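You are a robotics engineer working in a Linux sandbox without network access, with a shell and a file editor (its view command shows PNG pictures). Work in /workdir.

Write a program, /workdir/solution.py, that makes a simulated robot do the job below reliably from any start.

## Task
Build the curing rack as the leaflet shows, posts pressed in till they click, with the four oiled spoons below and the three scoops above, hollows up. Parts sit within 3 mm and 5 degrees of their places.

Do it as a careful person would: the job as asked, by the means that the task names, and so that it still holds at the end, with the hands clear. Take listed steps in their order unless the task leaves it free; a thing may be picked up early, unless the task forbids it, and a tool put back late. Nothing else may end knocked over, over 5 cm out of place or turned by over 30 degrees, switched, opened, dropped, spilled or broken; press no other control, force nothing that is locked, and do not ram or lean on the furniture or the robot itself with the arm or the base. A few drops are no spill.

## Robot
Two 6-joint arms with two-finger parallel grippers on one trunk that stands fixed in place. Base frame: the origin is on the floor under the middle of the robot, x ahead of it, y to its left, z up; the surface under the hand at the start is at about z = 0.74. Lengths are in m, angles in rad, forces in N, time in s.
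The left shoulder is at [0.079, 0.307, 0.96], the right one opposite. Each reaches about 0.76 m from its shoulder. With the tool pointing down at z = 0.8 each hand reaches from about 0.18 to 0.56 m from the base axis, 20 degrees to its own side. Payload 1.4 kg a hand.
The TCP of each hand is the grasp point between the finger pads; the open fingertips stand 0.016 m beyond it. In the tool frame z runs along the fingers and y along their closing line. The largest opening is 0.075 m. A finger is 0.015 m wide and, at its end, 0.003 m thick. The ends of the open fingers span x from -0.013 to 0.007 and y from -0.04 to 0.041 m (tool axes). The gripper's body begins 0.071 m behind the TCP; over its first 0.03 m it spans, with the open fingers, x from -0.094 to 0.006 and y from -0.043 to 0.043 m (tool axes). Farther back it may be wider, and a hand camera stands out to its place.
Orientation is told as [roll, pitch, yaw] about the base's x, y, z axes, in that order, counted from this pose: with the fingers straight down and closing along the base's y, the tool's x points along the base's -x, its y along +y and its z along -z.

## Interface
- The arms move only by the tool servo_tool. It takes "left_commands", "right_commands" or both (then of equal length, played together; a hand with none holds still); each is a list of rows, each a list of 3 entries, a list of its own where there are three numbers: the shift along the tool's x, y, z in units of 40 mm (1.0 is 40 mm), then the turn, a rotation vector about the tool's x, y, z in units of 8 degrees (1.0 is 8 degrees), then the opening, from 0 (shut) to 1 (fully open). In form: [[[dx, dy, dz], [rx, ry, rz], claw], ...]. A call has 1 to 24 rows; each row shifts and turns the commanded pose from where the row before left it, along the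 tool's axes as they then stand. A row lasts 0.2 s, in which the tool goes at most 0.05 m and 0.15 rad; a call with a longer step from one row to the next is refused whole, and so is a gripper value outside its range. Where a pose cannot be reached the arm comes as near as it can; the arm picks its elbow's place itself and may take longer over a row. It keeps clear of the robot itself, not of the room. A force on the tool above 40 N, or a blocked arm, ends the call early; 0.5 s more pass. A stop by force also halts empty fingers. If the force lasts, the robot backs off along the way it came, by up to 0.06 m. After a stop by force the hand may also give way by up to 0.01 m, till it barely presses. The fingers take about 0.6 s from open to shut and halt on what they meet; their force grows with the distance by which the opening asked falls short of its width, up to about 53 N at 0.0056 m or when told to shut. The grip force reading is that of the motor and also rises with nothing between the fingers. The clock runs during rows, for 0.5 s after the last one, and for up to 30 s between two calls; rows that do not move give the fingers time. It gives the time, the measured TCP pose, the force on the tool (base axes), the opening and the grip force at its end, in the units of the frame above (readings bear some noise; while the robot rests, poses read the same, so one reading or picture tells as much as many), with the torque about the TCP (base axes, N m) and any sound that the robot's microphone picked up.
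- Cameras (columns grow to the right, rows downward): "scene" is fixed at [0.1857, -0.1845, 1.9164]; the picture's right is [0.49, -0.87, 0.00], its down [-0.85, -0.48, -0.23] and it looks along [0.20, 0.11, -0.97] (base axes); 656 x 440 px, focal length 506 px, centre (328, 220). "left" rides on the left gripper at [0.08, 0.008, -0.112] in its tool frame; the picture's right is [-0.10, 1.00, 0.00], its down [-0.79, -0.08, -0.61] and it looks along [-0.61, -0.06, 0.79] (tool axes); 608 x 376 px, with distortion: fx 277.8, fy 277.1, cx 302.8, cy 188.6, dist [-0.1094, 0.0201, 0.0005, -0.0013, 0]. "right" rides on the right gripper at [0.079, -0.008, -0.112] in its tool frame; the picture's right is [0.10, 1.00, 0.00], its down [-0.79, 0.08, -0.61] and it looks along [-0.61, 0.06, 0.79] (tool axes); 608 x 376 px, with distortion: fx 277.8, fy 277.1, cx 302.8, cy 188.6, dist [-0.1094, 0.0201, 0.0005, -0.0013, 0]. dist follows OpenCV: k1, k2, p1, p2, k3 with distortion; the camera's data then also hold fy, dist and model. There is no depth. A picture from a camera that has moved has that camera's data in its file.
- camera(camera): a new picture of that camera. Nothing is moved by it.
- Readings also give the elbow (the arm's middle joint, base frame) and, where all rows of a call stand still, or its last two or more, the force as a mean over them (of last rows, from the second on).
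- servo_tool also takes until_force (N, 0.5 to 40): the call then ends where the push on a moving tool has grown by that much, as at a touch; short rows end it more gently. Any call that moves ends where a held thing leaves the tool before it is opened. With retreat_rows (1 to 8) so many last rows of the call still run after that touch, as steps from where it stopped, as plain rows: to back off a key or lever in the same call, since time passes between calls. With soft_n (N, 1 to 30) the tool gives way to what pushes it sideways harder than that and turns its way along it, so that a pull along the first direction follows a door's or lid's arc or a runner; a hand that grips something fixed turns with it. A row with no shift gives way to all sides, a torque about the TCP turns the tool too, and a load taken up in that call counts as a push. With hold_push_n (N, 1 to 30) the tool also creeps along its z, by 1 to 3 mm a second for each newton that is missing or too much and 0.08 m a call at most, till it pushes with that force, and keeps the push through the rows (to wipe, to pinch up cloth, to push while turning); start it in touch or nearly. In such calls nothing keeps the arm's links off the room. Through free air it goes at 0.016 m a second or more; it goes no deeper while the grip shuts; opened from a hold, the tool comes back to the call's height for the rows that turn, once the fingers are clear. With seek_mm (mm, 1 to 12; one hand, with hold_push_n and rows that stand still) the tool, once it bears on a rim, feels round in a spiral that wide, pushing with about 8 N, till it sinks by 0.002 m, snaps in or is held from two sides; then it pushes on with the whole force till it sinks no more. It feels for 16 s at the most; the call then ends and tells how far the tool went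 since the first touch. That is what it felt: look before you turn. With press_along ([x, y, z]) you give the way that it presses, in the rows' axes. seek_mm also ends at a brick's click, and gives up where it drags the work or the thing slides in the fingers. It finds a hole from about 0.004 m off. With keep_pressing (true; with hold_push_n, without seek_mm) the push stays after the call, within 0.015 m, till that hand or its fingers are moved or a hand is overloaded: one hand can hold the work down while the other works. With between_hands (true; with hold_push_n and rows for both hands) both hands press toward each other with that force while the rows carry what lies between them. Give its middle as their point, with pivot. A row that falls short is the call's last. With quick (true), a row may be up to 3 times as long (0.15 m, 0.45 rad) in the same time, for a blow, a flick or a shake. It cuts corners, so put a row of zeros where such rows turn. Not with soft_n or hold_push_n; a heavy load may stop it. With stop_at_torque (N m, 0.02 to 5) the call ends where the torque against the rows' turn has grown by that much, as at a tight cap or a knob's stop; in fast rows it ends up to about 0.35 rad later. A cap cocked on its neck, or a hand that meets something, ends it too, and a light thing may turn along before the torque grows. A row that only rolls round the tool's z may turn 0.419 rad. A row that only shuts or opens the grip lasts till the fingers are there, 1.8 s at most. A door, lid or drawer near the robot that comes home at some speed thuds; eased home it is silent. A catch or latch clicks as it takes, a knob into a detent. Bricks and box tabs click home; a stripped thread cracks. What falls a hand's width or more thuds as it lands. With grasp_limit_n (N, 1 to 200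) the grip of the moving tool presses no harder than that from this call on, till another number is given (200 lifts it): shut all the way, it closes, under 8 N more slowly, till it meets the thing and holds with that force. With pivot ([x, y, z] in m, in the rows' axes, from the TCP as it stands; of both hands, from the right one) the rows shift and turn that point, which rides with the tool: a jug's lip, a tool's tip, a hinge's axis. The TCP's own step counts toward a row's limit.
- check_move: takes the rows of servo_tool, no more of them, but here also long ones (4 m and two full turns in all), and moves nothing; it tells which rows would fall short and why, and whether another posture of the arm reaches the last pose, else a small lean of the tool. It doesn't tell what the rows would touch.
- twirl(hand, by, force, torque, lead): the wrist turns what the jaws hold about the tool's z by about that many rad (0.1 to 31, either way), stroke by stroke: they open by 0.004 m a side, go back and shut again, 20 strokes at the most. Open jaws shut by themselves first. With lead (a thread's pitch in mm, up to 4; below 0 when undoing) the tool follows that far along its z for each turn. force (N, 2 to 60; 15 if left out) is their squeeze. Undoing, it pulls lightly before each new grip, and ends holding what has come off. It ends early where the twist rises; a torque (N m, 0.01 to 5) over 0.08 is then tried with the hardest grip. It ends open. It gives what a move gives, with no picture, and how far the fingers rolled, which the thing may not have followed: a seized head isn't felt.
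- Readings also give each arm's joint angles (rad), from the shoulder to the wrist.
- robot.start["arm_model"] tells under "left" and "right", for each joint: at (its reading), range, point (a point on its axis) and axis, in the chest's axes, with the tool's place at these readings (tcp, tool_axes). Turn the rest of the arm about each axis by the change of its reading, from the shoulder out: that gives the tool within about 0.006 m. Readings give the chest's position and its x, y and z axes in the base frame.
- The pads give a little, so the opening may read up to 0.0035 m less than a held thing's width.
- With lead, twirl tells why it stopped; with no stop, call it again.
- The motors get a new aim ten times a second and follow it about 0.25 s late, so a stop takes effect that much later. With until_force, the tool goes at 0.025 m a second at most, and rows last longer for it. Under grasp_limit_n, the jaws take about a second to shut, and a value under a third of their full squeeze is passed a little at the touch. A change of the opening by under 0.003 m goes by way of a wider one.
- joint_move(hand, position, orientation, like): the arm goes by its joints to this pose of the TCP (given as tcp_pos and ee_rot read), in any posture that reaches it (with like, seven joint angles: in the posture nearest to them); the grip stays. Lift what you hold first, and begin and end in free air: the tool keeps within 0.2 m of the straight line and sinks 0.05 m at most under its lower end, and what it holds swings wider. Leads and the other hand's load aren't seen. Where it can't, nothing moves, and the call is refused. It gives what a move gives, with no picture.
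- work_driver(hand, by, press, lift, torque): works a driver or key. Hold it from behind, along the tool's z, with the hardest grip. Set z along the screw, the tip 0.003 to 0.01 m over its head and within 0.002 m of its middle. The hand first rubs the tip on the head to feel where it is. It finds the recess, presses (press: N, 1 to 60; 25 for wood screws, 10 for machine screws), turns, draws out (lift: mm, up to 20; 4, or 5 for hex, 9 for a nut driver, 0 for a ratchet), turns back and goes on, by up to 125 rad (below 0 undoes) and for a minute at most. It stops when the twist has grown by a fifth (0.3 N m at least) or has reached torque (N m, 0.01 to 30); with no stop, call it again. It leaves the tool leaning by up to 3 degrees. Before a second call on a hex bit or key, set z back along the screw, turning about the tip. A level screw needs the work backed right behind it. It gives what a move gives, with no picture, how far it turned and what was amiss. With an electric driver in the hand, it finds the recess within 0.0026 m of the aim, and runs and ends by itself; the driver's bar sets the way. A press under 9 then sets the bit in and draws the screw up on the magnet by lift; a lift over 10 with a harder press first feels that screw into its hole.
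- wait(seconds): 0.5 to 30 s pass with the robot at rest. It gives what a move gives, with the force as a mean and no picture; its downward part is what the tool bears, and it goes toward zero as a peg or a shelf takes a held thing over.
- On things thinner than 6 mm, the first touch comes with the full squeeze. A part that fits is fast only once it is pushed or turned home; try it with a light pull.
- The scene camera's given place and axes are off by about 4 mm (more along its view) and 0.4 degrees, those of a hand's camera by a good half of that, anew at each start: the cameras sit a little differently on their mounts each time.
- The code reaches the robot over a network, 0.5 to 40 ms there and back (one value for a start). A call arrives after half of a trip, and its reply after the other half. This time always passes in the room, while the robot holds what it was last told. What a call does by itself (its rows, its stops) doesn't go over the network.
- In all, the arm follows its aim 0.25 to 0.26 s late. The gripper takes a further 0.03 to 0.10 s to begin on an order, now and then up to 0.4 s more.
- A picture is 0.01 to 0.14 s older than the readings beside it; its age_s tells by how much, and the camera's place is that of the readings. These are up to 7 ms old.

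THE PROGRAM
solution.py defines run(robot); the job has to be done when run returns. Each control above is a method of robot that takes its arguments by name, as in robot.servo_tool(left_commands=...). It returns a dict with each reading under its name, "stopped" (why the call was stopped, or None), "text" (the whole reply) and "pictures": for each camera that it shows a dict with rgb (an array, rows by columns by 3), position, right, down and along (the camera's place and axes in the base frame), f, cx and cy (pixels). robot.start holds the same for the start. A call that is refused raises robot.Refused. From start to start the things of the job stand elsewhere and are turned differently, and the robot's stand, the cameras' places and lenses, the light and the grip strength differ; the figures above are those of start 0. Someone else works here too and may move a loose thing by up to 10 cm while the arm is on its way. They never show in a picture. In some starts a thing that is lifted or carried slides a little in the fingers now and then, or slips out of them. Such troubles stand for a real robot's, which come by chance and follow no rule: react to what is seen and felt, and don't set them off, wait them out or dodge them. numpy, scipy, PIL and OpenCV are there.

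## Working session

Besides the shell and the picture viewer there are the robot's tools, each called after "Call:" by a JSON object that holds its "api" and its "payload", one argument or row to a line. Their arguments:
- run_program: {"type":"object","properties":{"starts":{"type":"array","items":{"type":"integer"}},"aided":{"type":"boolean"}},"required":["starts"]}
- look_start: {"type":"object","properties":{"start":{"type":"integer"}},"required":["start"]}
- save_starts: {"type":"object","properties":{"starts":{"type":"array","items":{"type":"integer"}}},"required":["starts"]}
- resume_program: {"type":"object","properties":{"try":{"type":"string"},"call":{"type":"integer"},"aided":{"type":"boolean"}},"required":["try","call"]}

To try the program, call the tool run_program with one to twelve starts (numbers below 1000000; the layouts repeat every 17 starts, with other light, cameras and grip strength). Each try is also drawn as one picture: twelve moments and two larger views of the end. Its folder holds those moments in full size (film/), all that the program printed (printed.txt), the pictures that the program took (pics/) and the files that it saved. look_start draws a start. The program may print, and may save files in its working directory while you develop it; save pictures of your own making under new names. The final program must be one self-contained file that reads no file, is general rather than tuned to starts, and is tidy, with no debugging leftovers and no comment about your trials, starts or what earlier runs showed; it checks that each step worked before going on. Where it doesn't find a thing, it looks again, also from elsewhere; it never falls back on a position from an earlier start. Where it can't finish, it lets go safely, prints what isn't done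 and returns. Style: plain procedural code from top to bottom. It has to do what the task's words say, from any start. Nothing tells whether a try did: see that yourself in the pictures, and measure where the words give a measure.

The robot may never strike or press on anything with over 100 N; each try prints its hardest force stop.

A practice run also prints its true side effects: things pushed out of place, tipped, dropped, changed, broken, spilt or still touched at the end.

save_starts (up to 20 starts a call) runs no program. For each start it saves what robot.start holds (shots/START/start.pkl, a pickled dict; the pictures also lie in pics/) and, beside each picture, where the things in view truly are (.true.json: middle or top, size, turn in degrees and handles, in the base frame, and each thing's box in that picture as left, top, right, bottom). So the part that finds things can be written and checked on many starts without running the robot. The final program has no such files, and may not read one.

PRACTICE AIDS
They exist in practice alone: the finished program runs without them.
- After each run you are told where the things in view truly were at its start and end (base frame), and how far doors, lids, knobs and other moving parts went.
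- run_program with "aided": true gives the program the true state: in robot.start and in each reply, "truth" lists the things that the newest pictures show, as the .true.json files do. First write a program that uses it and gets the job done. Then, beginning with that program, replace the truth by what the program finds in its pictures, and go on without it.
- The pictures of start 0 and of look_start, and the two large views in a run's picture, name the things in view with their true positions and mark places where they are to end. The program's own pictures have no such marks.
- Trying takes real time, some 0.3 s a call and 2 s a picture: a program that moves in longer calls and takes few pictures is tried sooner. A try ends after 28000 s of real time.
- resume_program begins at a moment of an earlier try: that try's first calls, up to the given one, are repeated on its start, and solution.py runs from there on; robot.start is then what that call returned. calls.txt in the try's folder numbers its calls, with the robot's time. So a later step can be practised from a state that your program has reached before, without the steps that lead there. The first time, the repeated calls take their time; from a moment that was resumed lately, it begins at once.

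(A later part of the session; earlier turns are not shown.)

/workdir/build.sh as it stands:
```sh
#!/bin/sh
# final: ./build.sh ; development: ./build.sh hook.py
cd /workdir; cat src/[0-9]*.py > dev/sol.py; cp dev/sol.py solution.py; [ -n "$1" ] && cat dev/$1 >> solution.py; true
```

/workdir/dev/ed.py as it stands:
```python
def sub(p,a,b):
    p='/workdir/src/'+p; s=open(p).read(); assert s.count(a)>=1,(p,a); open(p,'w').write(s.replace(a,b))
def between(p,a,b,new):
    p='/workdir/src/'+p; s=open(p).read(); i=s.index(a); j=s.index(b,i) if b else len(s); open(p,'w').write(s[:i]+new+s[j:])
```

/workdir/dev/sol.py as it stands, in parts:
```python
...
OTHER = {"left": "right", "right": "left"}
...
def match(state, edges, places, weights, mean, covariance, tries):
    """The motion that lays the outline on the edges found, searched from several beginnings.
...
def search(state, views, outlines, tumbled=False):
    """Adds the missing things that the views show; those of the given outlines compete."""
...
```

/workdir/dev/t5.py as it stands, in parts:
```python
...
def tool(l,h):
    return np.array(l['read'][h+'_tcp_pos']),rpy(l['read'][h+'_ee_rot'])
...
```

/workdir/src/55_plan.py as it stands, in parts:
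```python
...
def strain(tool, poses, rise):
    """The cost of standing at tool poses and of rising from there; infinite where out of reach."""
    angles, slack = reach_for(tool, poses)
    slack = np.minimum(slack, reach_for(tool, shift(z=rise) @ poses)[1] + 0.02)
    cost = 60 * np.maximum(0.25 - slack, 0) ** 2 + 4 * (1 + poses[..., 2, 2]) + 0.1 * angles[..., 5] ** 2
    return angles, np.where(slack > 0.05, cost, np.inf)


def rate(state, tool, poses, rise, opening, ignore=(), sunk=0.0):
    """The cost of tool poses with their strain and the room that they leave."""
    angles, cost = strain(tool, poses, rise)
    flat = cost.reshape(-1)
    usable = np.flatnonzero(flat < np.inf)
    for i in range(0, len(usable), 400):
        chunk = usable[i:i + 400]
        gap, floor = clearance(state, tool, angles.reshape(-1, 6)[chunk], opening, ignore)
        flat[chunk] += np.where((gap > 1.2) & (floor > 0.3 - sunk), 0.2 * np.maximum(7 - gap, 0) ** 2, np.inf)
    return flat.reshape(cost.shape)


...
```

```bash
cd /workdir/dev && python3 - <<'EOF'
from ed import *
sub('55_plan.py','''    """The cost of tool poses with their strain and the room that they leave."""
    angles, cost = strain(tool, poses, rise)
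''','''    """The cost of tool poses with their strain and the room that they leave once the other arm is parked."""
    angles, cost = strain(tool, poses, rise)
    ignore += (state["tools"][OTHER[tool["hand"]]],)
''')
EOF
cd .. && ./build.sh hook.py && cd dev && (python3 mock.py 006_start35 006_start36 & python3 mock.py 006_start37 006_start38; wait)
```

```text
37 36s sim 575s pos:r4 pos:r1 pos:r0 pos:r0 spo:r1 spo:r0 spo:l3 spo:l1 spo:l1 spo:l1 spa:l0 spa:l0 spa:r0 spa:r0 sco:r1 sco:r0 sco:l1 sco:l2 sco:l1
35 40s sim 619s pos:r8 pos:r4 pos:r0 pos:r0 spo:r2 spo:r0 spo:l2> spo:r1 spo:l1 spo:l1 spo:l1 spa:l0 spa:l0 spa:r0 spa:r0 sco:r1 sco:r0 sco:l1 sco:l7s sco:l7s
38 42s sim 689s pos:r6 pos:r2 pos:r1 pos:r0 spo:r3 spo:r0 spo:l3> spo:r1 spo:l1 spo:l1 spo:l1 spa:l1 spa:l0 spa:r1 spa:r0 sco:r2 sco:r0 sco:l6> sco:r2 sco:l3> sco:r2 sco:l7s
36 41s sim 663s pos:r12 pos:r7 pos:r0 pos:r0 spo:l1 spo:r2 spo:r1 spo:l1 spo:l5 spo:l3> spo:l1 spa:l0 spa:l0 spa:r1 spa:l1 sco:r2 sco:r1 sco:l4> sco:r2 sco:l11s sco:l1
```

Call:
{"api": "run_program", "payload": {
  "starts": [52,53,54,55,56,57,60,61],
  "aided": true
}}

```text
start 52: the program ran to its end; ended at 1240 s after 716 calls; force stops 0; side effects: none; picture: runs/010_start52/film.png
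truly, at the start (base frame, m): drip board middle [0.446, 0.019, 0.749], turned 89.0 degrees; spacer middle [0.248, 0.139, 0.753], turned 26.0 degrees; spacer middle [0.301, 0.068, 0.753], turned -133.0 degrees; spacer middle [0.279, -0.064, 0.753], turned -4.0 degrees; spacer middle [0.306, 0.008, 0.753], turned 15.0 degrees; spoon handle comb middle [0.452, -0.328, 0.751], turned -8.0 degrees; spoon bowl comb middle [0.351, -0.183, 0.751], turned -4.0 degrees; oiled spoon middle [0.317, 0.484, 0.755], turned -162.0 degrees; oiled spoon middle [0.304, 0.372, 0.76], turned 2.0 degrees; oiled spoon middle [0.311, 0.302, 0.76], turned -3.0 degrees; oiled spoon middle [0.307, 0.233, 0.76], turned -3.0 degrees; scoop handle comb middle [0.356, -0.247, 0.751], turned 4.0 degrees; scoop bowl comb middle [0.39, -0.511, 0.751], turned -10.0 degrees; oiled scoop middle [0.559, 0.486, 0.75], turned -78.0 degrees; oiled scoop middle [0.593, 0.342, 0.75], turned -89.0 degrees; oiled scoop middle [0.487, 0.225, 0.764], turned -1.0 degrees
truly, at the end (base frame, m): drip board middle [0.444, 0.015, 0.749], turned 90.0 degrees; spacer middle [0.405, 0.138, 0.793], turned -17.0 degrees; spacer middle [0.481, -0.108, 0.793], turned -84.0 degrees; spacer middle [0.404, -0.107, 0.793], turned 34.0 degrees; spacer middle [0.484, 0.137, 0.793], turned -42.0 degrees; spoon handle comb middle [0.405, 0.016, 0.769], turned 90.0 degrees; spoon bowl comb middle [0.483, 0.016, 0.769], turned 90.0 degrees; oiled spoon middle [0.426, -0.06, 0.778], turned 0.0 degrees; oiled spoon middle [0.426, 0.041, 0.778], turned 0.0 degrees; oiled spoon middle [0.427, -0.01, 0.778], turned 0.0 degrees; oiled spoon middle [0.428, 0.09, 0.778], turned 0.0 degrees; scoop handle comb middle [0.404, 0.014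, 0.817], turned 90.0 degrees; scoop bowl comb middle [0.482, 0.015, 0.817], turned 90.0 degrees; oiled scoop middle [0.455, 0.082, 0.83], turned 0.0 degrees; oiled scoop middle [0.454, 0.015, 0.83], turned -1.0 degrees; oiled scoop middle [0.454, -0.05, 0.83], turned 0.0 degrees
Not in place: spoon, spoon.
cpu 310 calls 716 looks 187

start 53: the program ran to its end; ended at 5479 s after 2634 calls; force stops 0; side effects: none; picture: runs/010_start53/film.png
truly, at the start (base frame, m): drip board middle [0.43, 0.1, 0.749], turned -90.0 degrees; spacer middle [0.308, 0.209, 0.753], turned -131.0 degrees; spacer middle [0.316, 0.022, 0.753], turned -100.0 degrees; spacer middle [0.54, 0.06, 0.753], turned 12.0 degrees; spacer middle [0.223, -0.006, 0.753], turned 54.0 degrees; spoon handle comb middle [0.377, -0.252, 0.751], turned -170.0 degrees; spoon bowl comb middle [0.38, -0.095, 0.751], turned 0.0 degrees; oiled spoon middle [0.289, 0.586, 0.746], turned -170.0 degrees; oiled spoon middle [0.322, 0.472, 0.76], turned 10.0 degrees; oiled spoon middle [0.29, 0.392, 0.76], turned 4.0 degrees; oiled spoon middle [0.241, 0.118, 0.746], turned 83.0 degrees; scoop handle comb middle [0.389, -0.168, 0.751], turned -9.0 degrees; scoop bowl comb middle [0.42, -0.406, 0.751], turned 179.0 degrees; oiled scoop middle [0.582, 0.633, 0.75], turned -69.0 degrees; oiled scoop middle [0.612, 0.419, 0.75], turned 166.0 degrees; oiled scoop middle [0.509, 0.361, 0.764], turned -7.0 degrees
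truly, at the end (base frame, m): drip board middle [0.416, 0.128, 0.749], turned -90.0 degrees; spacer middle [0.455, 0.251, 0.793], turned 179.0 degrees; spacer middle [0.453, 0.006, 0.793], turned -28.0 degrees; spacer middle [0.26, -0.034, 0.753], turned -92.0 degrees; spacer middle [0.378, 0.251, 0.793], turned 15.0 degrees; spoon handle comb middle [0.378, 0.129, 0.769], turned -90.0 degrees; spoon bowl comb middle [0.454, 0.128, 0.769], turned -90.0 degrees; oiled spoon middle [0.403, 0.203, 0.778], turned -2.0 degrees; oiled spoon middle [0.4, 0.104, 0.778], turned -3.0 degrees; oiled spoon middle [0.4, 0.155, 0.778], turned -4.0 degrees; oiled spoon middle [0.399, 0.054, 0.778], turned -1.0 degrees; scoop handle comb middle [0.389, -0.168, 0.751], turned -9.0 degrees; scoop bowl comb middle [0.42, -0.406, 0.751], turned 179.0 degrees; oiled scoop middle [0.582, 0.633, 0.75], turned -69.0 degrees; oiled scoop middle [0.612, 0.419, 0.75], turned 166.0 degrees; oiled scoop middle [0.509, 0.361, 0.764], turned -7.0 degrees
Not in place: spoon, spoon, spoon, spacer, spacer, spacer, spacer, scoop bowl comb, scoop handle comb, scoop, scoop, scoop.
cpu 1649 calls 2634 looks 783

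start 54: the program ran to its end; ended at 1251 s after 728 calls; force stops 0; side effects: none; picture: runs/010_start54/film.png
truly, at the start (base frame, m): drip board middle [0.43, -0.017, 0.749], turned 83.0 degrees; spacer middle [0.239, 0.021, 0.753], turned -51.0 degrees; spacer middle [0.254, -0.062, 0.753], turned 50.0 degrees; spacer middle [0.276, -0.13, 0.753], turned -121.0 degrees; spacer middle [0.3, 0.109, 0.753], turned 4.0 degrees; spoon handle comb middle [0.34, -0.313, 0.751], turned -3.0 degrees; spoon bowl comb middle [0.38, -0.195, 0.751], turned 0.0 degrees; oiled spoon middle [0.338, 0.468, 0.751], turned 58.0 degrees; oiled spoon middle [0.318, 0.352, 0.76], turned 0.0 degrees; oiled spoon middle [0.318, 0.283, 0.76], turned 0.0 degrees; oiled spoon middle [0.319, 0.214, 0.76], turned 0.0 degrees; scoop handle comb middle [0.398, -0.251, 0.751], turned 0.0 degrees; scoop bowl comb middle [0.341, -0.361, 0.751], turned 2.0 degrees; oiled scoop middle [0.53, 0.516, 0.75], turned -12.0 degrees; oiled scoop middle [0.503, 0.355, 0.764], turned 4.0 degrees; oiled scoop middle [0.508, 0.264, 0.764], turned 4.0 degrees
truly, at the end (base frame, m): drip board middle [0.431, -0.016, 0.749], turned 83.0 degrees; spacer middle [0.483, 0.1, 0.793], turned -85.0 degrees; spacer middle [0.455, -0.143, 0.793], turned 87.0 degrees; spacer middle [0.377, -0.134, 0.793], turned -77.0 degrees; spacer middle [0.406, 0.109, 0.793], turned -50.0 degrees; spoon handle comb middle [0.391, -0.012, 0.769], turned 84.0 degrees; spoon bowl comb middle [0.469, -0.021, 0.769], turned 83.0 degrees; oiled spoon middle [0.403, -0.089, 0.778], turned -7.0 degrees; oiled spoon middle [0.411, -0.04, 0.778], turned -7.0 degrees; oiled spoon middle [0.417, 0.01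, 0.778], turned -7.0 degrees; oiled spoon middle [0.421, 0.061, 0.778], turned -7.0 degrees; scoop handle comb middle [0.391, -0.013, 0.817], turned 83.0 degrees; scoop bowl comb middle [0.47, -0.02, 0.817], turned 83.0 degrees; oiled scoop middle [0.45, 0.047, 0.83], turned -7.0 degrees; oiled scoop middle [0.433, -0.083, 0.83], turned -8.0 degrees; oiled scoop middle [0.442, -0.016, 0.83], turned -7.0 degrees
Not in place: spoon, spoon.
cpu 317 calls 728 looks 193

start 55: the program ran to its end; ended at 2185 s after 1133 calls; force stops 6, the hardest at 53 N; side effects: cure post1 on the floor; picture: runs/010_start55/film.png
truly, at the start (base frame, m): drip board middle [0.493, -0.038, 0.749], turned 96.0 degrees; spacer middle [0.273, 0.044, 0.753], turned -132.0 degrees; spacer middle [0.349, -0.009, 0.753], turned -115.0 degrees; spacer middle [0.358, 0.064, 0.753], turned -115.0 degrees; spacer middle [0.334, -0.095, 0.753], turned 170.0 degrees; spoon handle comb middle [0.432, -0.354, 0.751], turned -3.0 degrees; spoon bowl comb middle [0.398, -0.219, 0.751], turned 1.0 degrees; oiled spoon middle [0.32, 0.372, 0.76], turned -179.0 degrees; oiled spoon middle [0.355, 0.311, 0.76], turned -3.0 degrees; oiled spoon middle [0.351, 0.242, 0.76], turned -3.0 degrees; oiled spoon middle [0.348, 0.173, 0.76], turned -3.0 degrees; scoop handle comb middle [0.454, -0.29, 0.751], turned -8.0 degrees; scoop bowl comb middle [0.45, -0.412, 0.751], turned 1.0 degrees; oiled scoop middle [0.611, 0.411, 0.75], turned -86.0 degrees; oiled scoop middle [0.438, 0.466, 0.75], turned 171.0 degrees; oiled scoop middle [0.529, 0.285, 0.764], turned 155.0 degrees
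truly, at the end (base frame, m): drip board middle [0.404, -0.156, 0.762], turned -151.0 degrees; spacer middle [0.237, -0.219, 0.752], turned -84.0 degrees; spacer middle [0.27, -0.341, 0.753], turned 180.0 degrees; spacer middle [0.306, -0.273, 0.796], turned -37.0 degrees; spacer middle [0.495, -0.118, 0.807], turned 17.0 degrees; spoon handle comb middle [0.4, -0.19, 0.778], turned -141.0 degrees; spoon bowl comb middle [0.336, -0.163, 0.789], turned -141.0 degrees; oiled spoon middle [0.362, -0.069, 0.777], turned 118.0 degrees; oiled spoon middle [0.345, -0.134, 0.795], turned 137.0 degrees; oiled spoon middle [0.392, -0.222, 0.806], turned 128.0 degrees; oiled spoon middle [0.289, -0.223, 0.802], turned 134.0 degrees; scoop handle comb middle [0.558, -0.424, 0.751], turned 48.0 degrees; scoop bowl comb middle [0.43, -0.066, 0.751], turned 22.0 degrees; oiled scoop middle [0.611, 0.411, 0.75], turned -86.0 degrees; oiled scoop middle [0.438, 0.466, 0.75], turned 171.0 degrees; oiled scoop middle [0.529, 0.285, 0.764], turned 155.0 degrees
Not in place: scoop bowl comb, scoop handle comb, scoop, scoop, scoop.
cpu 542 calls 1133 looks 306

start 56: the program ran to its end; ended at 2139 s after 1499 calls; force stops 0; side effects: none; picture: runs/010_start56/film.png
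truly, at the start (base frame, m): drip board middle [0.451, 0.133, 0.749], turned -88.0 degrees; spacer middle [0.323, 0.167, 0.753], turned 51.0 degrees; spacer middle [0.652, 0.196, 0.753], turned 127.0 degrees; spacer middle [0.574, 0.07, 0.753], turned 169.0 degrees; spacer middle [0.258, -0.033, 0.753], turned 174.0 degrees; spoon handle comb middle [0.434, -0.116, 0.751], turned -8.0 degrees; spoon bowl comb middle [0.43, -0.045, 0.751], turned 0.0 degrees; oiled spoon middle [0.317, 0.631, 0.746], turned 34.0 degrees; oiled spoon middle [0.347, 0.511, 0.76], turned 5.0 degrees; oiled spoon middle [0.379, 0.444, 0.76], turned 8.0 degrees; oiled spoon middle [0.353, 0.376, 0.759], turned 0.0 degrees; scoop handle comb middle [0.625, -0.091, 0.751], turned 87.0 degrees; scoop bowl comb middle [0.607, -0.356, 0.751], turned -169.0 degrees; oiled scoop middle [0.532, 0.598, 0.757], turned -103.0 degrees; oiled scoop middle [0.642, 0.481, 0.758], turned -166.0 degrees; oiled scoop middle [0.629, 0.381, 0.764], turned 154.0 degrees
truly, at the end (base frame, m): drip board middle [0.445, 0.129, 0.749], turned -91.0 degrees; spacer middle [0.323, 0.167, 0.753], turned 51.0 degrees; spacer middle [0.652, 0.196, 0.753], turned 127.0 degrees; spacer middle [0.574, 0.07, 0.753], turned 169.0 degrees; spacer middle [0.258, -0.033, 0.753], turned 174.0 degrees; spoon handle comb middle [0.434, -0.116, 0.751], turned -8.0 degrees; spoon bowl comb middle [0.446, 0.125, 0.769], turned -91.0 degrees; oiled spoon middle [0.317, 0.631, 0.746], turned 34.0 degrees; oiled spoon middle [0.347, 0.511, 0.76], turned 5.0 degrees; oiled spoon middle [0.379, 0.444, 0.76], turned 8.0 degrees; oiled spoon middle [0.353, 0.376, 0.759], turned 0.0 degrees; scoop handle comb middle [0.625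, -0.091, 0.751], turned 87.0 degrees; scoop bowl comb middle [0.607, -0.356, 0.751], turned -169.0 degrees; oiled scoop middle [0.532, 0.598, 0.757], turned -103.0 degrees; oiled scoop middle [0.642, 0.481, 0.758], turned -166.0 degrees; oiled scoop middle [0.629, 0.381, 0.764], turned 154.0 degrees
Not in place: spoon bowl comb, spoon handle comb, spoon, spoon, spoon, spoon, spacer, spacer, spacer, spacer, scoop bowl comb, scoop handle comb, scoop, scoop, scoop.
cpu 448 calls 1499 looks 477

start 57: the program ran to its end; ended at 4181 s after 2219 calls; force stops 0; side effects: none; picture: runs/010_start57/film.png
truly, at the start (base frame, m): drip board middle [0.492, 0.034, 0.749], turned -91.0 degrees; spacer middle [0.314, 0.229, 0.753], turned 162.0 degrees; spacer middle [0.387, 0.165, 0.753], turned 89.0 degrees; spacer middle [0.276, 0.013, 0.753], turned -103.0 degrees; spacer middle [0.284, -0.038, 0.753], turned -21.0 degrees; spoon handle comb middle [0.442, -0.263, 0.751], turned -4.0 degrees; spoon bowl comb middle [0.428, -0.148, 0.751], turned 1.0 degrees; oiled spoon middle [0.293, 0.473, 0.746], turned -90.0 degrees; oiled spoon middle [0.432, 0.425, 0.76], turned -2.0 degrees; oiled spoon middle [0.429, 0.356, 0.76], turned -2.0 degrees; oiled spoon middle [0.427, 0.287, 0.76], turned -2.0 degrees; scoop handle comb middle [0.414, -0.193, 0.751], turned -2.0 degrees; scoop bowl comb middle [0.493, -0.318, 0.751], turned -2.0 degrees; oiled scoop middle [0.691, 0.478, 0.75], turned -118.0 degrees; oiled scoop middle [0.598, 0.369, 0.764], turned -4.0 degrees; oiled scoop middle [0.587, 0.477, 0.758], turned -77.0 degrees
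truly, at the end (base frame, m): drip board middle [0.476, 0.023, 0.749], turned -93.0 degrees; spacer middle [0.442, 0.148, 0.793], turned 85.0 degrees; spacer middle [0.522, 0.141, 0.793], turned 23.0 degrees; spacer middle [0.281, 0.083, 0.753], turned -93.0 degrees; spacer middle [0.508, -0.1, 0.793], turned -8.0 degrees; spoon handle comb middle [0.436, 0.025, 0.769], turned 87.0 degrees; spoon bowl comb middle [0.514, 0.021, 0.769], turned -93.0 degrees; oiled spoon middle [0.454, -0.052, 0.778], turned -3.0 degrees; oiled spoon middle [0.459, 0.049, 0.778], turned -3.0 degrees; oiled spoon middle [0.458, -0.001, 0.778], turned -3.0 degrees; oiled spoon middle [0.462, 0.099, 0.778], turned -3.0 degrees; scoop handle comb middle [0.414, -0.193, 0.751], turned -2.0 degrees; scoop bowl comb middle [0.493, -0.318, 0.751], turned -2.0 degrees; oiled scoop middle [0.691, 0.478, 0.75], turned -118.0 degrees; oiled scoop middle [0.598, 0.369, 0.764], turned -4.0 degrees; oiled scoop middle [0.587, 0.477, 0.758], turned -77.0 degrees
Not in place: spacer, spacer, spacer, scoop bowl comb, scoop handle comb, scoop, scoop, scoop.
cpu 1095 calls 2219 looks 641

start 60: the program ran to its end; ended at 1289 s after 755 calls; force stops 0; side effects: none; picture: runs/010_start60/film.png
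truly, at the start (base frame, m): drip board middle [0.375, 0.005, 0.749], turned -89.0 degrees; spacer middle [0.501, 0.103, 0.753], turned 133.0 degrees; spacer middle [0.255, 0.076, 0.753], turned 147.0 degrees; spacer middle [0.25, -0.116, 0.753], turned 114.0 degrees; spacer middle [0.572, -0.025, 0.753], turned 179.0 degrees; spoon handle comb middle [0.386, -0.256, 0.751], turned -6.0 degrees; spoon bowl comb middle [0.36, -0.167, 0.751], turned -1.0 degrees; oiled spoon middle [0.32, 0.471, 0.75], turned 71.0 degrees; oiled spoon middle [0.317, 0.342, 0.76], turned -3.0 degrees; oiled spoon middle [0.313, 0.273, 0.76], turned -3.0 degrees; oiled spoon middle [0.31, 0.204, 0.76], turned -3.0 degrees; scoop handle comb middle [0.207, -0.368, 0.751], turned 92.0 degrees; scoop bowl comb middle [0.527, -0.531, 0.751], turned -178.0 degrees; oiled scoop middle [0.588, 0.456, 0.758], turned -10.0 degrees; oiled scoop middle [0.587, 0.376, 0.758], turned -1.0 degrees; oiled scoop middle [0.564, 0.259, 0.765], turned 13.0 degrees
truly, at the end (base frame, m): drip board middle [0.376, 0.006, 0.749], turned -90.0 degrees; spacer middle [0.415, 0.129, 0.793], turned 81.0 degrees; spacer middle [0.337, -0.118, 0.793], turned 76.0 degrees; spacer middle [0.416, -0.116, 0.793], turned 155.0 degrees; spacer middle [0.337, 0.128, 0.793], turned -126.0 degrees; spoon handle comb middle [0.337, 0.005, 0.769], turned 90.0 degrees; spoon bowl comb middle [0.415, 0.006, 0.769], turned 90.0 degrees; oiled spoon middle [0.36, -0.07, 0.778], turned 1.0 degrees; oiled spoon middle [0.36, -0.019, 0.778], turned 1.0 degrees; oiled spoon middle [0.357, 0.032, 0.778], turned 0.0 degrees; oiled spoon middle [0.36, 0.081, 0.778], turned 1.0 degrees; scoop handle comb middle [0.337, 0.004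, 0.817], turned -90.0 degrees; scoop bowl comb middle [0.416, 0.006, 0.817], turned -90.0 degrees; oiled scoop middle [0.387, -0.058, 0.83], turned 0.0 degrees; oiled scoop middle [0.387, 0.006, 0.83], turned 0.0 degrees; oiled scoop middle [0.388, 0.072, 0.83], turned 0.0 degrees
Not in place: spoon.
cpu 322 calls 755 looks 201

start 61: the program ran to its end; ended at 1441 s after 851 calls; force stops 0; side effects: none; picture: runs/010_start61/film.png
truly, at the start (base frame, m): drip board middle [0.476, 0.069, 0.749], turned -88.0 degrees; spacer middle [0.304, 0.109, 0.753], turned 51.0 degrees; spacer middle [0.354, -0.104, 0.753], turned -168.0 degrees; spacer middle [0.28, -0.002, 0.753], turned 23.0 degrees; spacer middle [0.363, 0.097, 0.753], turned -71.0 degrees; spoon handle comb middle [0.609, -0.062, 0.751], turned -90.0 degrees; spoon bowl comb middle [0.433, -0.15, 0.751], turned 2.0 degrees; oiled spoon middle [0.364, 0.468, 0.76], turned -1.0 degrees; oiled spoon middle [0.362, 0.399, 0.76], turned -1.0 degrees; oiled spoon middle [0.361, 0.33, 0.76], turned -1.0 degrees; oiled spoon middle [0.36, 0.261, 0.76], turned -1.0 degrees; scoop handle comb middle [0.388, -0.227, 0.751], turned 6.0 degrees; scoop bowl comb middle [0.436, -0.296, 0.751], turned -3.0 degrees; oiled scoop middle [0.624, 0.37, 0.764], turned -31.0 degrees; oiled scoop middle [0.468, 0.542, 0.75], turned 2.0 degrees; oiled scoop middle [0.6, 0.286, 0.764], turned -9.0 degrees
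truly, at the end (base frame, m): drip board middle [0.476, 0.067, 0.749], turned -87.0 degrees; spacer middle [0.431, 0.188, 0.793], turned 6.0 degrees; spacer middle [0.442, -0.056, 0.793], turned -150.0 degrees; spacer middle [0.509, 0.192, 0.793], turned -6.0 degrees; spacer middle [0.52, -0.053, 0.793], turned 23.0 degrees; spoon handle comb middle [0.437, 0.065, 0.769], turned -87.0 degrees; spoon bowl comb middle [0.514, 0.069, 0.769], turned -87.0 degrees; oiled spoon middle [0.454, 0.142, 0.778], turned 3.0 degrees; oiled spoon middle [0.46, 0.041, 0.778], turned 3.0 degrees; oiled spoon middle [0.459, 0.091, 0.778], turned 3.0 degrees; oiled spoon middle [0.463, -0.008, 0.778], turned 3.0 degrees; scoop handle comb middle [0.436, 0.067, 0.817], turned 93.0 degrees; scoop bowl comb middle [0.514, 0.069, 0.817], turned 93.0 degrees; oiled scoop middle [0.486, 0.068, 0.83], turned 3.0 degrees; oiled scoop middle [0.483, 0.135, 0.83], turned 2.0 degrees; oiled scoop middle [0.489, 0.002, 0.83], turned 2.0 degrees
Not in place: spoon.
cpu 364 calls 851 looks 223
```

```bash
cd /workdir && cat > dev/ov.py <<'EOF'
import sys,re
for run in sys.argv[1:]:
    out=[]
    for l in open(f'/workdir/runs/{run}/trace.txt'):
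        m=re.match(r'\[(\d+) (\d+)s\] (.*)',l)
        if not m: out.append(l.strip()[:150]); continue
        n,t,s=m.groups(); s=s.strip(); w=s.split()
        if w[0]=='PLAN': out.append(f"| {n} "+(s if w[1]=='NONE' else ''.join(x[:3] for x in s[5:s.index('[')].split())+(':l' if ' left ' in s else ':r')+re.search(r'tilt (\d+)',s)[1]+('' if 'direct' in s else '>')+('s' if 'skewed' in s else '')))
        elif w[0] in('pick','line_up','engage') and w[1]=='False': out.append('!'+w[0])
        elif w[0]=='travel' and 'False' in s: out.append('!travel')
        elif w[0]=='put': out.append('!put' if w[1]=='False' else re.sub(r'\s+',' ',s[s.index('off')+4:]).replace('[ ','[').replace(' fast','F').replace('. ',' '))
        elif w[0]=='feel': out.append('f'+w[1])
        elif w[0]=='FORGET': out.append(f'FORGET@{n}:'+w[1])
        elif w[0]=='IDENTIFY': out.append('ID'+w[1]+s[s.index('->'):].replace("'",''))
        elif w[0]=='STOPPED': out.append(f'STOP@{n}')
        elif w[0]=='HEARD': out.append(w[1])
        elif w[0]=='set_aside': out.append('ASIDE')
        elif w[0]=='SURVEY': out.append(s)
        elif w[0]=='STEP': out.append('\n' if 'True' in s else 'FAILED\n')
    print('==',run,' '.join(out))
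EOF
python3 dev/ov.py 010_start52 010_start54 010_start60 010_start61
```

```text
== 010_start52 SURVEY missing [] | 36 pos:r40 f8.0 snap [0.4 0.4]F | 82 pos:r30 f8.6 snap [0.6 0.5]F | 123 pos:r10 f8.2 snap [0.4 0.3]F | 154 pos:r10 f6.0 snap [0.2 0.2]F 
 | 184 spobowcom:r20 f71.8 f-0.1 [0.6 0.2] 
 | 215 spohancom:r10 f75.2 f1.0 [1.1 0.2] 
 | 243 spo:l4> f1.2 [1.8 0.5] | 268 spo:r10 f0.3 [0.4 1 ] | 296 spo:l20 f0.5 [1 1.2] | 324 spo:l20 f0.2 [0.9 1.1] | 348 spo:l10 f1.0 [1.3 0.7] 
 | 375 spa:l0 f56.2 f1.2 [0.4 0.9] | 400 spa:l0 f54.5 f0.0 [0.8 1.1] | 425 spa:r10 f54.8 f-0.3 [0.7 1.8] | 451 spa:r0 f55.7 f2.6 [0.5 1.2] 
 | 479 scobowcom:r30 FORGET@482:scoop !pick ID3-> [] | 492 scobowcom:r30 f29.6 f1.1 [0.4 0.3] 
 | 527 scohancom:r10 f29.5 f6.3 !put f27.1 f0.8 [0.7 0.4] 
 | 589 sco:l30 f0.5 [1.3 1.4] | 620 sco:l25s f1.3 [3.7 1.5] | 657 sco:l20 f0.6 [1 0.7] | 680 sco:l25s f1.5 [1.4 1.6] 

== 010_start54 SURVEY missing [] | 36 pos:r30 f10.5 snap [0 0.]F | 80 pos:r20 f7.3 snap [0.5 0.4]F | 112 pos:r10 f7.9 snap [0.4 0.4]F | 137 pos:r10 f6.4 snap [0.4 0.4]F 
 | 168 spobowcom:r10 f74.6 f-0.2 [0.8 0.4] 
 | 209 spohancom:r0 f74.1 f0.1 [0.6 0.3] 
 | 239 spo:l17 f1.9 [1.1 0.6] | 266 spo:l20 f2.9 [1.5 1.2] | 289 spo:l20 f0.3 [1.2 0.7] | 315 spo:l10 f1.5 [1.8 0.6] 
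 | 353 spa:l10 f51.5 f-1.0 [1.5 0.6] | 378 spa:l0 f55.2 f0.7 [0.7 1 ] | 402 spa:r0 f53.4 f-1.4 [1.3 0.8] | 430 spa:r0 f54.9 f2.4 [0.8 0.6] 
 | 456 scobowcom:r20 f28.6 f4.0 [0.8 0.6] 
 | 492 scohancom:r0 f28.1 f0.6 [1.1 0.5] 
 | 521 sco:l30 f0.7 [2.1 1.1] | 549 sco:l30 f0.9 [1.5 1.1] | 578 sco:r20 f0.6 [1.5 1.6] | 603 sco:r20 f1.1 [1.2 1.1] | 630 sco:l10 f2.5 [2.9 1 ] | 658 sco:l29 f1.3 [1.9 1.1] | 695 sco:l10 f0.7 [2.5 0.5] 

== 010_start60 SURVEY missing [] | 36 pos:r20 f5.7 snap [0.6 0.6]F | 78 pos:r20 f8.5 snap [1.1 1 ]F | 105 pos:r10 f7.0 snap [0.3 0.3]F | 132 pos:r10 f7.5 snap [0.3 0.3]F 
 | 173 spobowcom:r10 f75.0 f-0.1 [0.8 0.8] 
 | 215 spohancom:r0 f72.6 f2.7 [0.4 0.4] 
 | 245 spo:l7 f1.7 [1.5 0.5] | 277 spo:l20 f1.2 [1.7 1.7] | 302 spo:l20 f0.1 [1.8 0.9] | 325 spo:l11 f2.0 [0.8 0.3] | 351 spo:l10 f1.8 [1.2 0.6] 
 | 379 spa:l10 f54.7 f0.2 [0.8 0.5] | 404 spa:r30 f55.5 f1.2 [0.5 2.1] | 430 spa:r10 !pick | 438 spa:r10 !pick | 446 spa:r10 !pick | 454 spa:r10 !pick | 462 spa:r0 f52.1 f-1.1 [1.7 1.1] | 486 spa:r20 f53.8 f-1.0 [1 1.9] 
 | 517 scobowcom:r20 FORGET@523:scoop !pick ID3-> [] | 535 scobowcom:r10 f31.7 f11.0 !put f24.1 f0.4 [1.1 0.5] 
 | 580 scohancom:r10s f24.1 f0.5 [1.1 0.4] 
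 | 610 sco:l34 f-0.1 [1.7 1.5] | 635 sco:l33 f-0.1 [0.8 1.3] | 659 sco:l16 f1.1 [1.2 1 ] | 695 sco:l30 f0.5 [2.5 2.5] | 718 sco:r29 f1.2 [1.5 0.8] 

== 010_start61 SURVEY missing [] | 36 pos:r50 f7.6 snap [0.1 0.1]F | 78 pos:r40 f7.8 snap [0.1 0.1]F | 123 pos:r20 f11.2 f8.6 snap [0.6 0.6]F | 188 pos:r10 f7.1 snap [0.4 0.4]F 
 | 216 spobowcom:l38 f74.6 f1.7 [0.6 0.2] 
 | 249 spohancom:r32s FORGET@254:spoon !pick ID3-> [] | 264 spohancom:r30 f77.6 f2.4 [0.9 0.4] 
 | 308 spo:l10 f1.5 [0.7 0.6] | 341 spo:l20 f0.4 [0.6 0.6] | 364 spo:l20 f1.3 [1.2 0.6] | 387 spo:l10 f1.2 [0.9 0.5] 
 | 417 spa:l0 f54.0 f-0.8 [0.8 1.2] | 443 spa:l0 f55.1 f1.1 [0.5 0.8] | 466 spa:r25 f53.6 f-0.9 [1.1 1.6] | 498 spa:r0 f54.0 f-0.4 [1 0.4] 
 | 528 scobowcom:r45 f27.2 f0.9 [1 0.2] 
 | 558 scohancom:r20 f28.3 f5.4 !put f26.5 f4.3 [1.5 0.3] 
 | 600 sco:l30 f2.1 [2.7 0.9] | 639 sco:l29 f0.4 [1.6 0.9] | 662 sco:l30 f1.5 [2.8 3.8] | 689 sco:l10 f3.4 [2.4 1.2] | 713 sco:l9 f2.3 [2 0.7] | 744 sco:l10 f0.8 [2.3 0.5] | 765 sco:l0 f1.0 [1.2 0.7] | 789 sco:r30 f0.9 [1.7 1.2] | 812 sco:r38 f0.9 [1.3 1 ] 
```

```bash
cd /workdir && python3 dev/ov.py 010_start55 010_start56 | cut -c1-2600; python3 dev/ov.py 010_start53 010_start57 | cut -c1-1300
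```

```text
== 010_start55 SURVEY missing [] | 36 pos:r30 f2.6 snap [0.1 0.1]F | 82 pos:r20 f8.1 snap [0.7 0.7]F | 115 pos:r20 f11.4 f8.3 snap [0.3 0.3]F | 157 pos:r10 f7.5 snap [0.6 0.7]F 
 | 203 spobowcom:r38 f75.2 f3.6 [1 0.7] 
 | 247 spohancom:r10 f75.5 f1.8 [1 0.1] 
 | 283 spo:l0> f1.4 [2.2 1.7] | 308 spo:r9 f0.8 [0.4 0.6] | 331 spo:l30 f0.2 [1.7 0.4] | 362 spo:l20 f1.4 [0.5 0.4] | 390 spo:r10 f2.4 [1.2 0.7] | 420 spo:l10 f3.6 [0.4 0.7] 
 | 450 spa:l12 f53.5 f-1.4 [1.6 0.6] | 473 spa:l0 f53.2 f-1.3 [0.7 0.9] | 499 spa:r12 f55.9 f3.2 [2.1 0.9] | 526 spa:r0 f54.6 f-1.5 [2 1.4] 
 | 553 scobowcom:r12 f32.8 f37.6 !put !travel !put !travel !put STOP@598 !travel !put !travel !put !travel !put STOP@603 pop !travel !put STOP@604 !travel !put STOP@605 !travel !put STOP@606 FORGET@607:scoop ASIDE ID3-> [] ID19-> [] | 671 scobowcom:r25 STOP@673 !travel !pick ID3-> [] ID19-> [] | 735 scobowcom:r38 STOP@736 !travel !pick ID3-> [] ID19-> [] | 797 scobowcom:r25 !travel !pick ID3-> [] ID19-> [] | 861 scobowcom:r45 pop, !pick ID3-> [] ID19-> [] | 931 scobowcom:r25 !travel !pick pop !travel FORGET@942:scoop ID3-> [scoop handle comb] FORGET@979:scoop ID19-> [scoop bowl comb] ID6-> [scoop bowl comb] thud thud, ID22-> [scoop bowl comb] ID3-> [scoop bowl comb] ID19-> [scoop bowl comb] FAILED

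== 010_start56 SURVEY missing [] | 36 pos:l30 !travel !pick | 36 pos:l40 f8.2 snap [0.1 0.1]F | 66 pos:l40 f7.6 snap [0.5 0.6]F | 95 pos:r18 f10.5 f12.2 f14.6 f13.1 f9.0 snap [0.5 0.4]F | 210 pos:r10 f8.6 snap [0.4 0.3]F 
 | 256 spobowcom:l20 STOP@269 !travel !put FORGET@269:spoon ID3-> [] | 278 spobowcom:l20 !pick | 286 spobowcom:l20 f83.5 f83.4 f84.7 f84.1 f83.5 f85.9 f85.5 f85.9 !engage !put f86.6 f86.0 f86.0 f86.3 f85.7 f86.2 f86.0 f85.6 !engage !put f0.3 [2.1 2 ] | 460 spobowcom:l12 f90.9 f89.2 f89.3 f90.4 f88.6 f89.4 f92.2 f90.0 !engage !put f89.3 f89.5 f80.1 STOP@579 f91.4 !put f4.1 [4.2 0.9] | 604 spobowcom:l0 f88.4 f81.9 f83.4 f83.4 f85.3 f84.9 f86.3 f85.4 !engage !put f88.0 f86.4 f81.4 f79.7 STOP@754 f98.9 !put f2.1 [3.7 0 ] | 780 spobowcom:l0 f89.9 f88.5 f84.8 f87.1 f86.2 f86.9 f86.7 f85.7 !engage !put f84.9 f84.1 f82.8 f83.5 f83.9 f83.7 f84.5 f84.3 !engage !put f0.7 [2.5 0.9] | 955 spobowcom:l0 f89.4 f88.8 f87.1 f88.4 f88.4 f88.6 f88.9 f89.8 !engage !put f88.7 f86.7 f86.5 f85.9 f86.8 f84.3 f83.3 f84.7 !engage !put f1.4 [1.1 0.8] | 1154 spobowcom:l1 f90.4 f88.4 f88.1 f87.9 f87.4 f88.2 f87.7 f87.3 !engage !put f86.3 f88.2 f87.3 f88.2 f87.9 f87.8 f88.7 f85.5 !engage !put f0.9 [1.3 0 ] | 1323 spobowcom:l12 f84.6 f83.6 f84.0 f82.5 f81.7 f82.4 f83.1 f83.6 !engage !put f84.7 f84.8 f83.7 f83.7 f83.3 f84.1 f84.2 f85.9 !engage !put f1.1 [0.6 0.6] FAILED

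== 010_start53 SURVEY missing [] | 36 pos:r50 f8.3 snap [0.1 0.1]F | 73 pos:r40 f8.3 snap [0.6 0.5]F | 106 pos:r10 f11.8 f11.4 f11.9 f12.1 f8.2 snap [0.5 0.5]F | 212 pos:r10 f8.8 snap [0.4 0.4]F 
 | 255 spobowcom:l10 f76.2 f1.1 [0.4 0.4] 
 | 287 spohancom:r10 f77.4 f4.2 [0.4 0.3] 
 | 334 spo:r10 f2.3 [1.1 0.5] | 359 spo:l1 f1.1 [0.9 1 ] | 394 spo:l10 f1.0 [1.4 1 ] | 415 spo:l0> f1.2 [2.9 0.3] | 436 spo:l10 f0.9 [2.6 1.1] | 459 spo:l38 f1.1 [1.6 0 ] | 492 spo:l10 f1.6 [1.8 0.6] 
 | 520 spa:l0 f52.9 f-1.4 [1.6 0.1] | 544 spa:l0 f53.4 f0.7 [0.5 0.2] | 570 spa:r20 FORGET@583:spacer f53.5 f-1.5 [2.1 2.2] ID3-> [spacer] FORGET@616:spacer ID19-> [spacer, spacer] | 660 spa:l20 !pick ID3-> [spacer] FORGET@711:spacer ID19-> [spacer, spacer] | 729 spa:l30 f52.5 STOP@754 f24.5 !put FORGET@760:spoon FORGET@760:spoon FORGET@760:spoon FORGET@760:spacer !line_up !engage !put ID6-> [spacer, spacer, spacer] FORGET@798:spoon ID22-> [spacer, spacer, spoon] !line_up !put FORGET@851:spacer ID6-> [spacer, spacer, spacer] ID22-> [spacer, spacer, spacer] !line_up !put ID3-> [spacer, spacer, spacer] ID19-> [spacer, spacer, spacer] !line_up !put ID3-> [spacer, spacer, spacer] ID19-> [spacer, spacer, spacer] !line_up !put !line_up !put !line_up !put !line_up !put FORGET@1054:spacer ASIDE ID6-> [spacer, spacer, spacer] ID22-> [spacer, spacer] | 1125 spa:l38 ID3-> [spacer, spacer] ID19-> [spacer, spacer] !line_up !engage !put ID3-> [spacer, spacer] ID19-> [spacer, spacer] !line_up !engage !put ID3-> [spacer, spacer] ID19-> [spacer, spacer] !line_up !put ID3-> [spacer, spacer] ID19-> [spacer, spacer] f0.0 [1.8 0.8] ID0-> [spacer, spacer] ID16-> [spacer, spacer] | 1458 spa:l1 f53.6 STOP@1483 f23.7 !put f52.3 STOP@1497 f23.6 !put f1.1 [5.1 1.3] ID0-> [spacer, spacer] FORGET@1515:spoon 

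== 010_start57 SURVEY missing [] | 36 pos:r50 f10.7 f10.0 snap [0.3 0.3]F | 106 pos:r40 !travel !put f11.7 f12.0 f12.2 f8.5 snap [1.1 0.9]F | 219 pos:r20 f7.5 snap [0.3 0.3]F | 260 pos:r10 f8.2 snap [0.6 0.5]F 
 | 305 spobowcom:l30 f77.0 f3.1 [0.9 0.5] 
 | 348 spohancom:r10 f86.2 !line_up !engage !put f1.3 [1.9 0.4] | 409 spohancom:l10 f80.6 STOP@438 f56.3 !put f74.7 STOP@451 f50.8 !put pop, f5.5 [3.1 0.4] | 465 spohancom:l10 f75.7 f2.3 [0.5 0.4] 
 | 496 spo:l3> f1.5 [1.8 1 ] | 522 spo:r10 f1.5 [0.7 1.2] | 547 spo:l20 f3.0 [2.5 0.8] | 576 spo:r30 f0.0 [0.7 0.8] | 605 spo:l21 f0.7 [1.3 0.5] | 631 spo:l10 f0.9 [0.4 0.7] 
 | 660 spa:l30 f53.9 f-0.8 [0 0.] | 683 spa:l0 f54.5 f-0.0 [0.8 0.3] | 707 spa:r20 f55.8 f1.6 FORGET@732:spacer [0.8 1.6] ID3-> [] | 742 spa:r20 FORGET@745:spacer !pick ID3-> [spacer] ID19-> [spacer] | 806 spa:r20 f55.7 STOP@829 f25.0 !put f54.8 STOP@843 f25.2 !put f0.3 [0.8 1.2] ID0-> [spacer] ID16-> [spacer] | 912 spa:r20 f53.1 STOP@937 f25.2 !put f51.1 STOP@948 f25.0 !put f-0.0 [1.3 1.2] ID0-> [spacer] ID16-> [spacer] | 1015 spa:r21 f57.5 STOP@1045 f23.9 !put f53.9 STOP@1056 f23.8 !put f-0.9 [1.3 0.8] ID0-> [spacer] ID16-> [spacer] | 1122 spa:r20 f52.4 STOP@1144 f24.6 !put f53.0 STOP@1161 f24.7 !put f-0.8 [1.1 1.5] ID0-> [spacer] ID16-> [spacer] | 1227 spa:r21 f53.9 STOP@1254 f25.3 !put f54.9 STOP@1266 f25.1 !put FORGET@1274:spacer f-0.3 [1.7 1 ] ID3-> [spacer] ID19-> [spacer] | 1341 spa:l1 f53.9 STOP@1363 f23.9 !put f55.3 STOP@1375 f22.8 !put f-2.5 [3.6 0.5] ID0-> [spacer] ID16-> [spacer] | 1439 spa:l0 f51.2 STOP@1459 f24.3 !put f54.3 STOP@1472 f22.3 !put f-0.7 [2.7 0.7] ID0-> [spacer] ID16-> [spacer] | 1539 spa:l1 f54.7 STOP@1561 f23.6 !put f54.2 STOP@1577 f23.0 !put FORGET@1583:spacer f0.2 [1 0.7] ID3-> [spacer, spacer] ID19-> [spacer, spacer] | 1651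 spa:l1 f54.1 STOP@1671 f24.0 !put f53.7 STOP@1688 f24.6 !put f-0.0 [1.3 0.8] ID0-> [spacer, spacer] ID16-> [spacer, spacer] |
```

View /workdir/runs/010_start52/film.png

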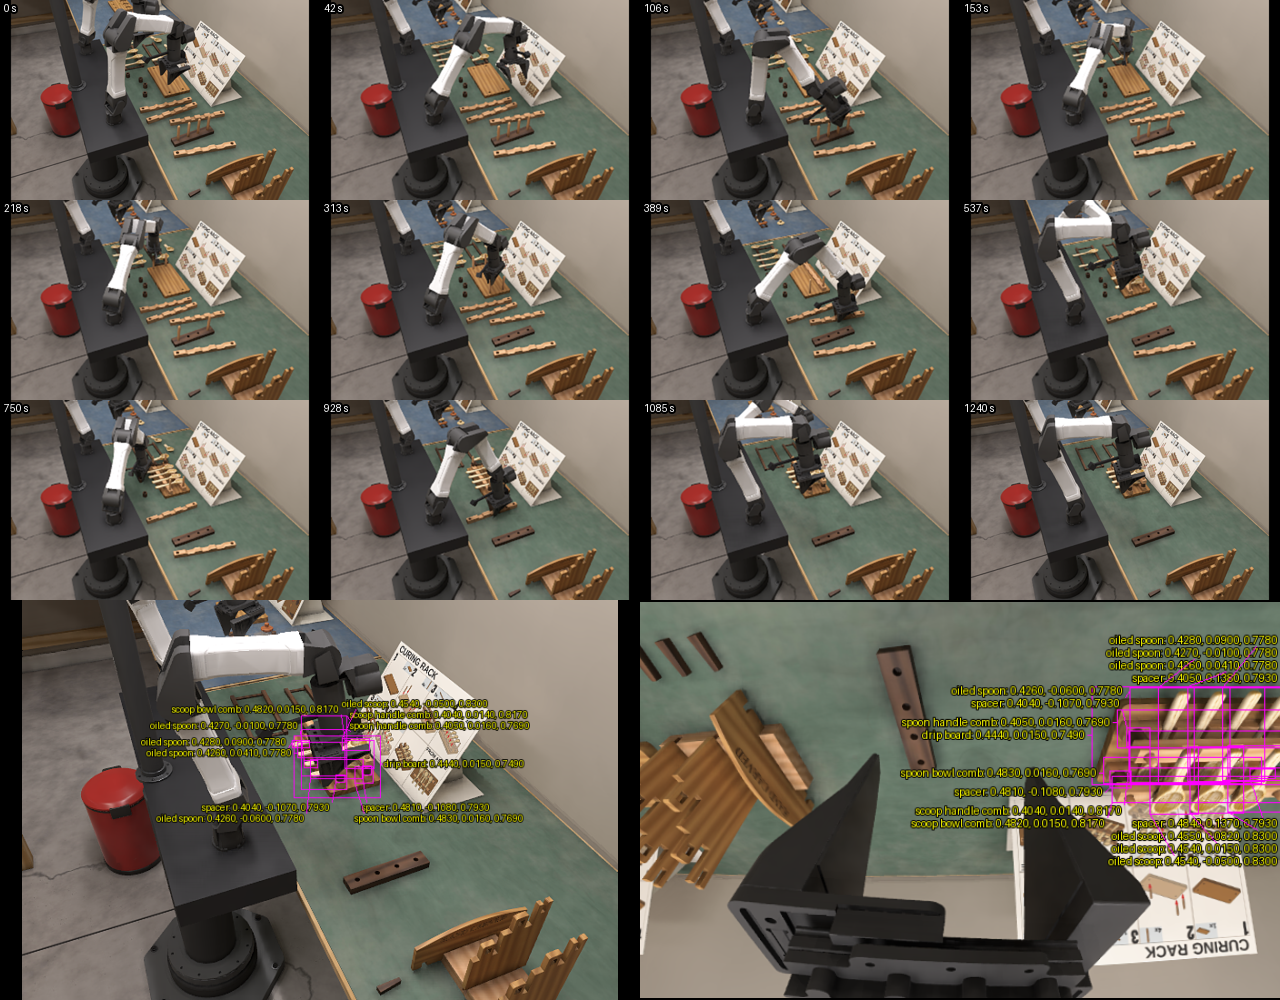

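```bash
cd /workdir/runs && for r in 010_*; do echo $r $(stat -c '%y' $r/lk/$(ls $r/lk | grep jpg | sort -n | head -1) | cut -c12-19) $(stat -c '%y' $r/trace.txt | cut -c12-19) $(stat -c '%y' $r/film.png | cut -c12-19); done; ls 010_start52 | tr '\n' ' '; tail -8 010_start52/trace.txt; for n in 100 200 300 400 500 600 700; do f=$(ls 010_start53/lk | grep jpg | sort -n | sed -n ${n}p); echo $f $(stat -c '%y' 010_start53/lk/$f | cut -c12-19); done; df -h /workdir | tail -1
```

```text
010_start52 23:23:08 23:57:35 00:00:00
010_start53 23:23:11 02:03:41 00:00:00
010_start54 23:22:36 23:57:46 00:00:00
010_start55 23:22:37 00:22:05 00:00:00
010_start56 23:23:13 00:31:51 00:00:00
010_start57 23:23:12 01:21:30 00:00:00
010_start60 23:22:39 23:59:57 00:00:00
010_start61 23:22:50 00:04:38 00:00:00
calls.txt ck123.pkl ck154.pkl ck184.pkl ck215.pkl ck243.pkl ck268.pkl ck296.pkl ck324.pkl ck348.pkl ck36.pkl ck375.pkl ck400.pkl ck425.pkl ck451.pkl ck479.pkl ck492.pkl ck527.pkl ck589.pkl ck620.pkl ck657.pkl ck680.pkl ck82.pkl film film.png lk log.pkl pics printed.txt solution.py trace.txt [706 1215s]  put True scoop board [-66.    9.5  80. ] off [1.4 1.6] 
[708 1223s]   travel left [470.  70. 250.] True err [0.2 1.5 1. ]
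[709 1223s]   look left tool [ 0.4  0.4 -0.5 -0.   0.1  0.1] scoop [-0.   0.1  0.   0.   0.  -0. ] scoop [ 0.3 -0.2 -0.3  0.  -0.2  0.1] scoop [ 0.7  0.1 -0.6  0.1 -0.3  0.1]
[711 1230s]   travel left [425.  70. 190.] True err [-1.4  0.3 -1.2]
[712 1230s]   look left tool [-0.3  0.6  0.3 -0.1 -0.  -0.2] scoop [ 0. -0. -0.  0.  0. -0.] scoop [ 0.  -0.1 -0.  -0.   0.  -0. ] scoop [ 0.2  0.  -0.2 -0.  -0.2 -0.1]
[712 1230s] STEP scoop True [1.6 0.7] [1.5 0.3] [2.1 1.2]
[714 1237s]   travel left [260. 340. 280.] True err [-0.1  0.2 -0.5]
[716 1240s]   travel right [ 260. -340.  280.] True err [-0.9 -0.3  0.3]
425.jpg 23:40:45
753.jpg 23:59:32
1081.jpg 00:28:37
1407.jpg 00:55:05
1728.jpg 01:13:29
2043.jpg 01:31:09
2367.jpg 01:48:44
/dev/vda        252G  6.2G   75G   8% /
```

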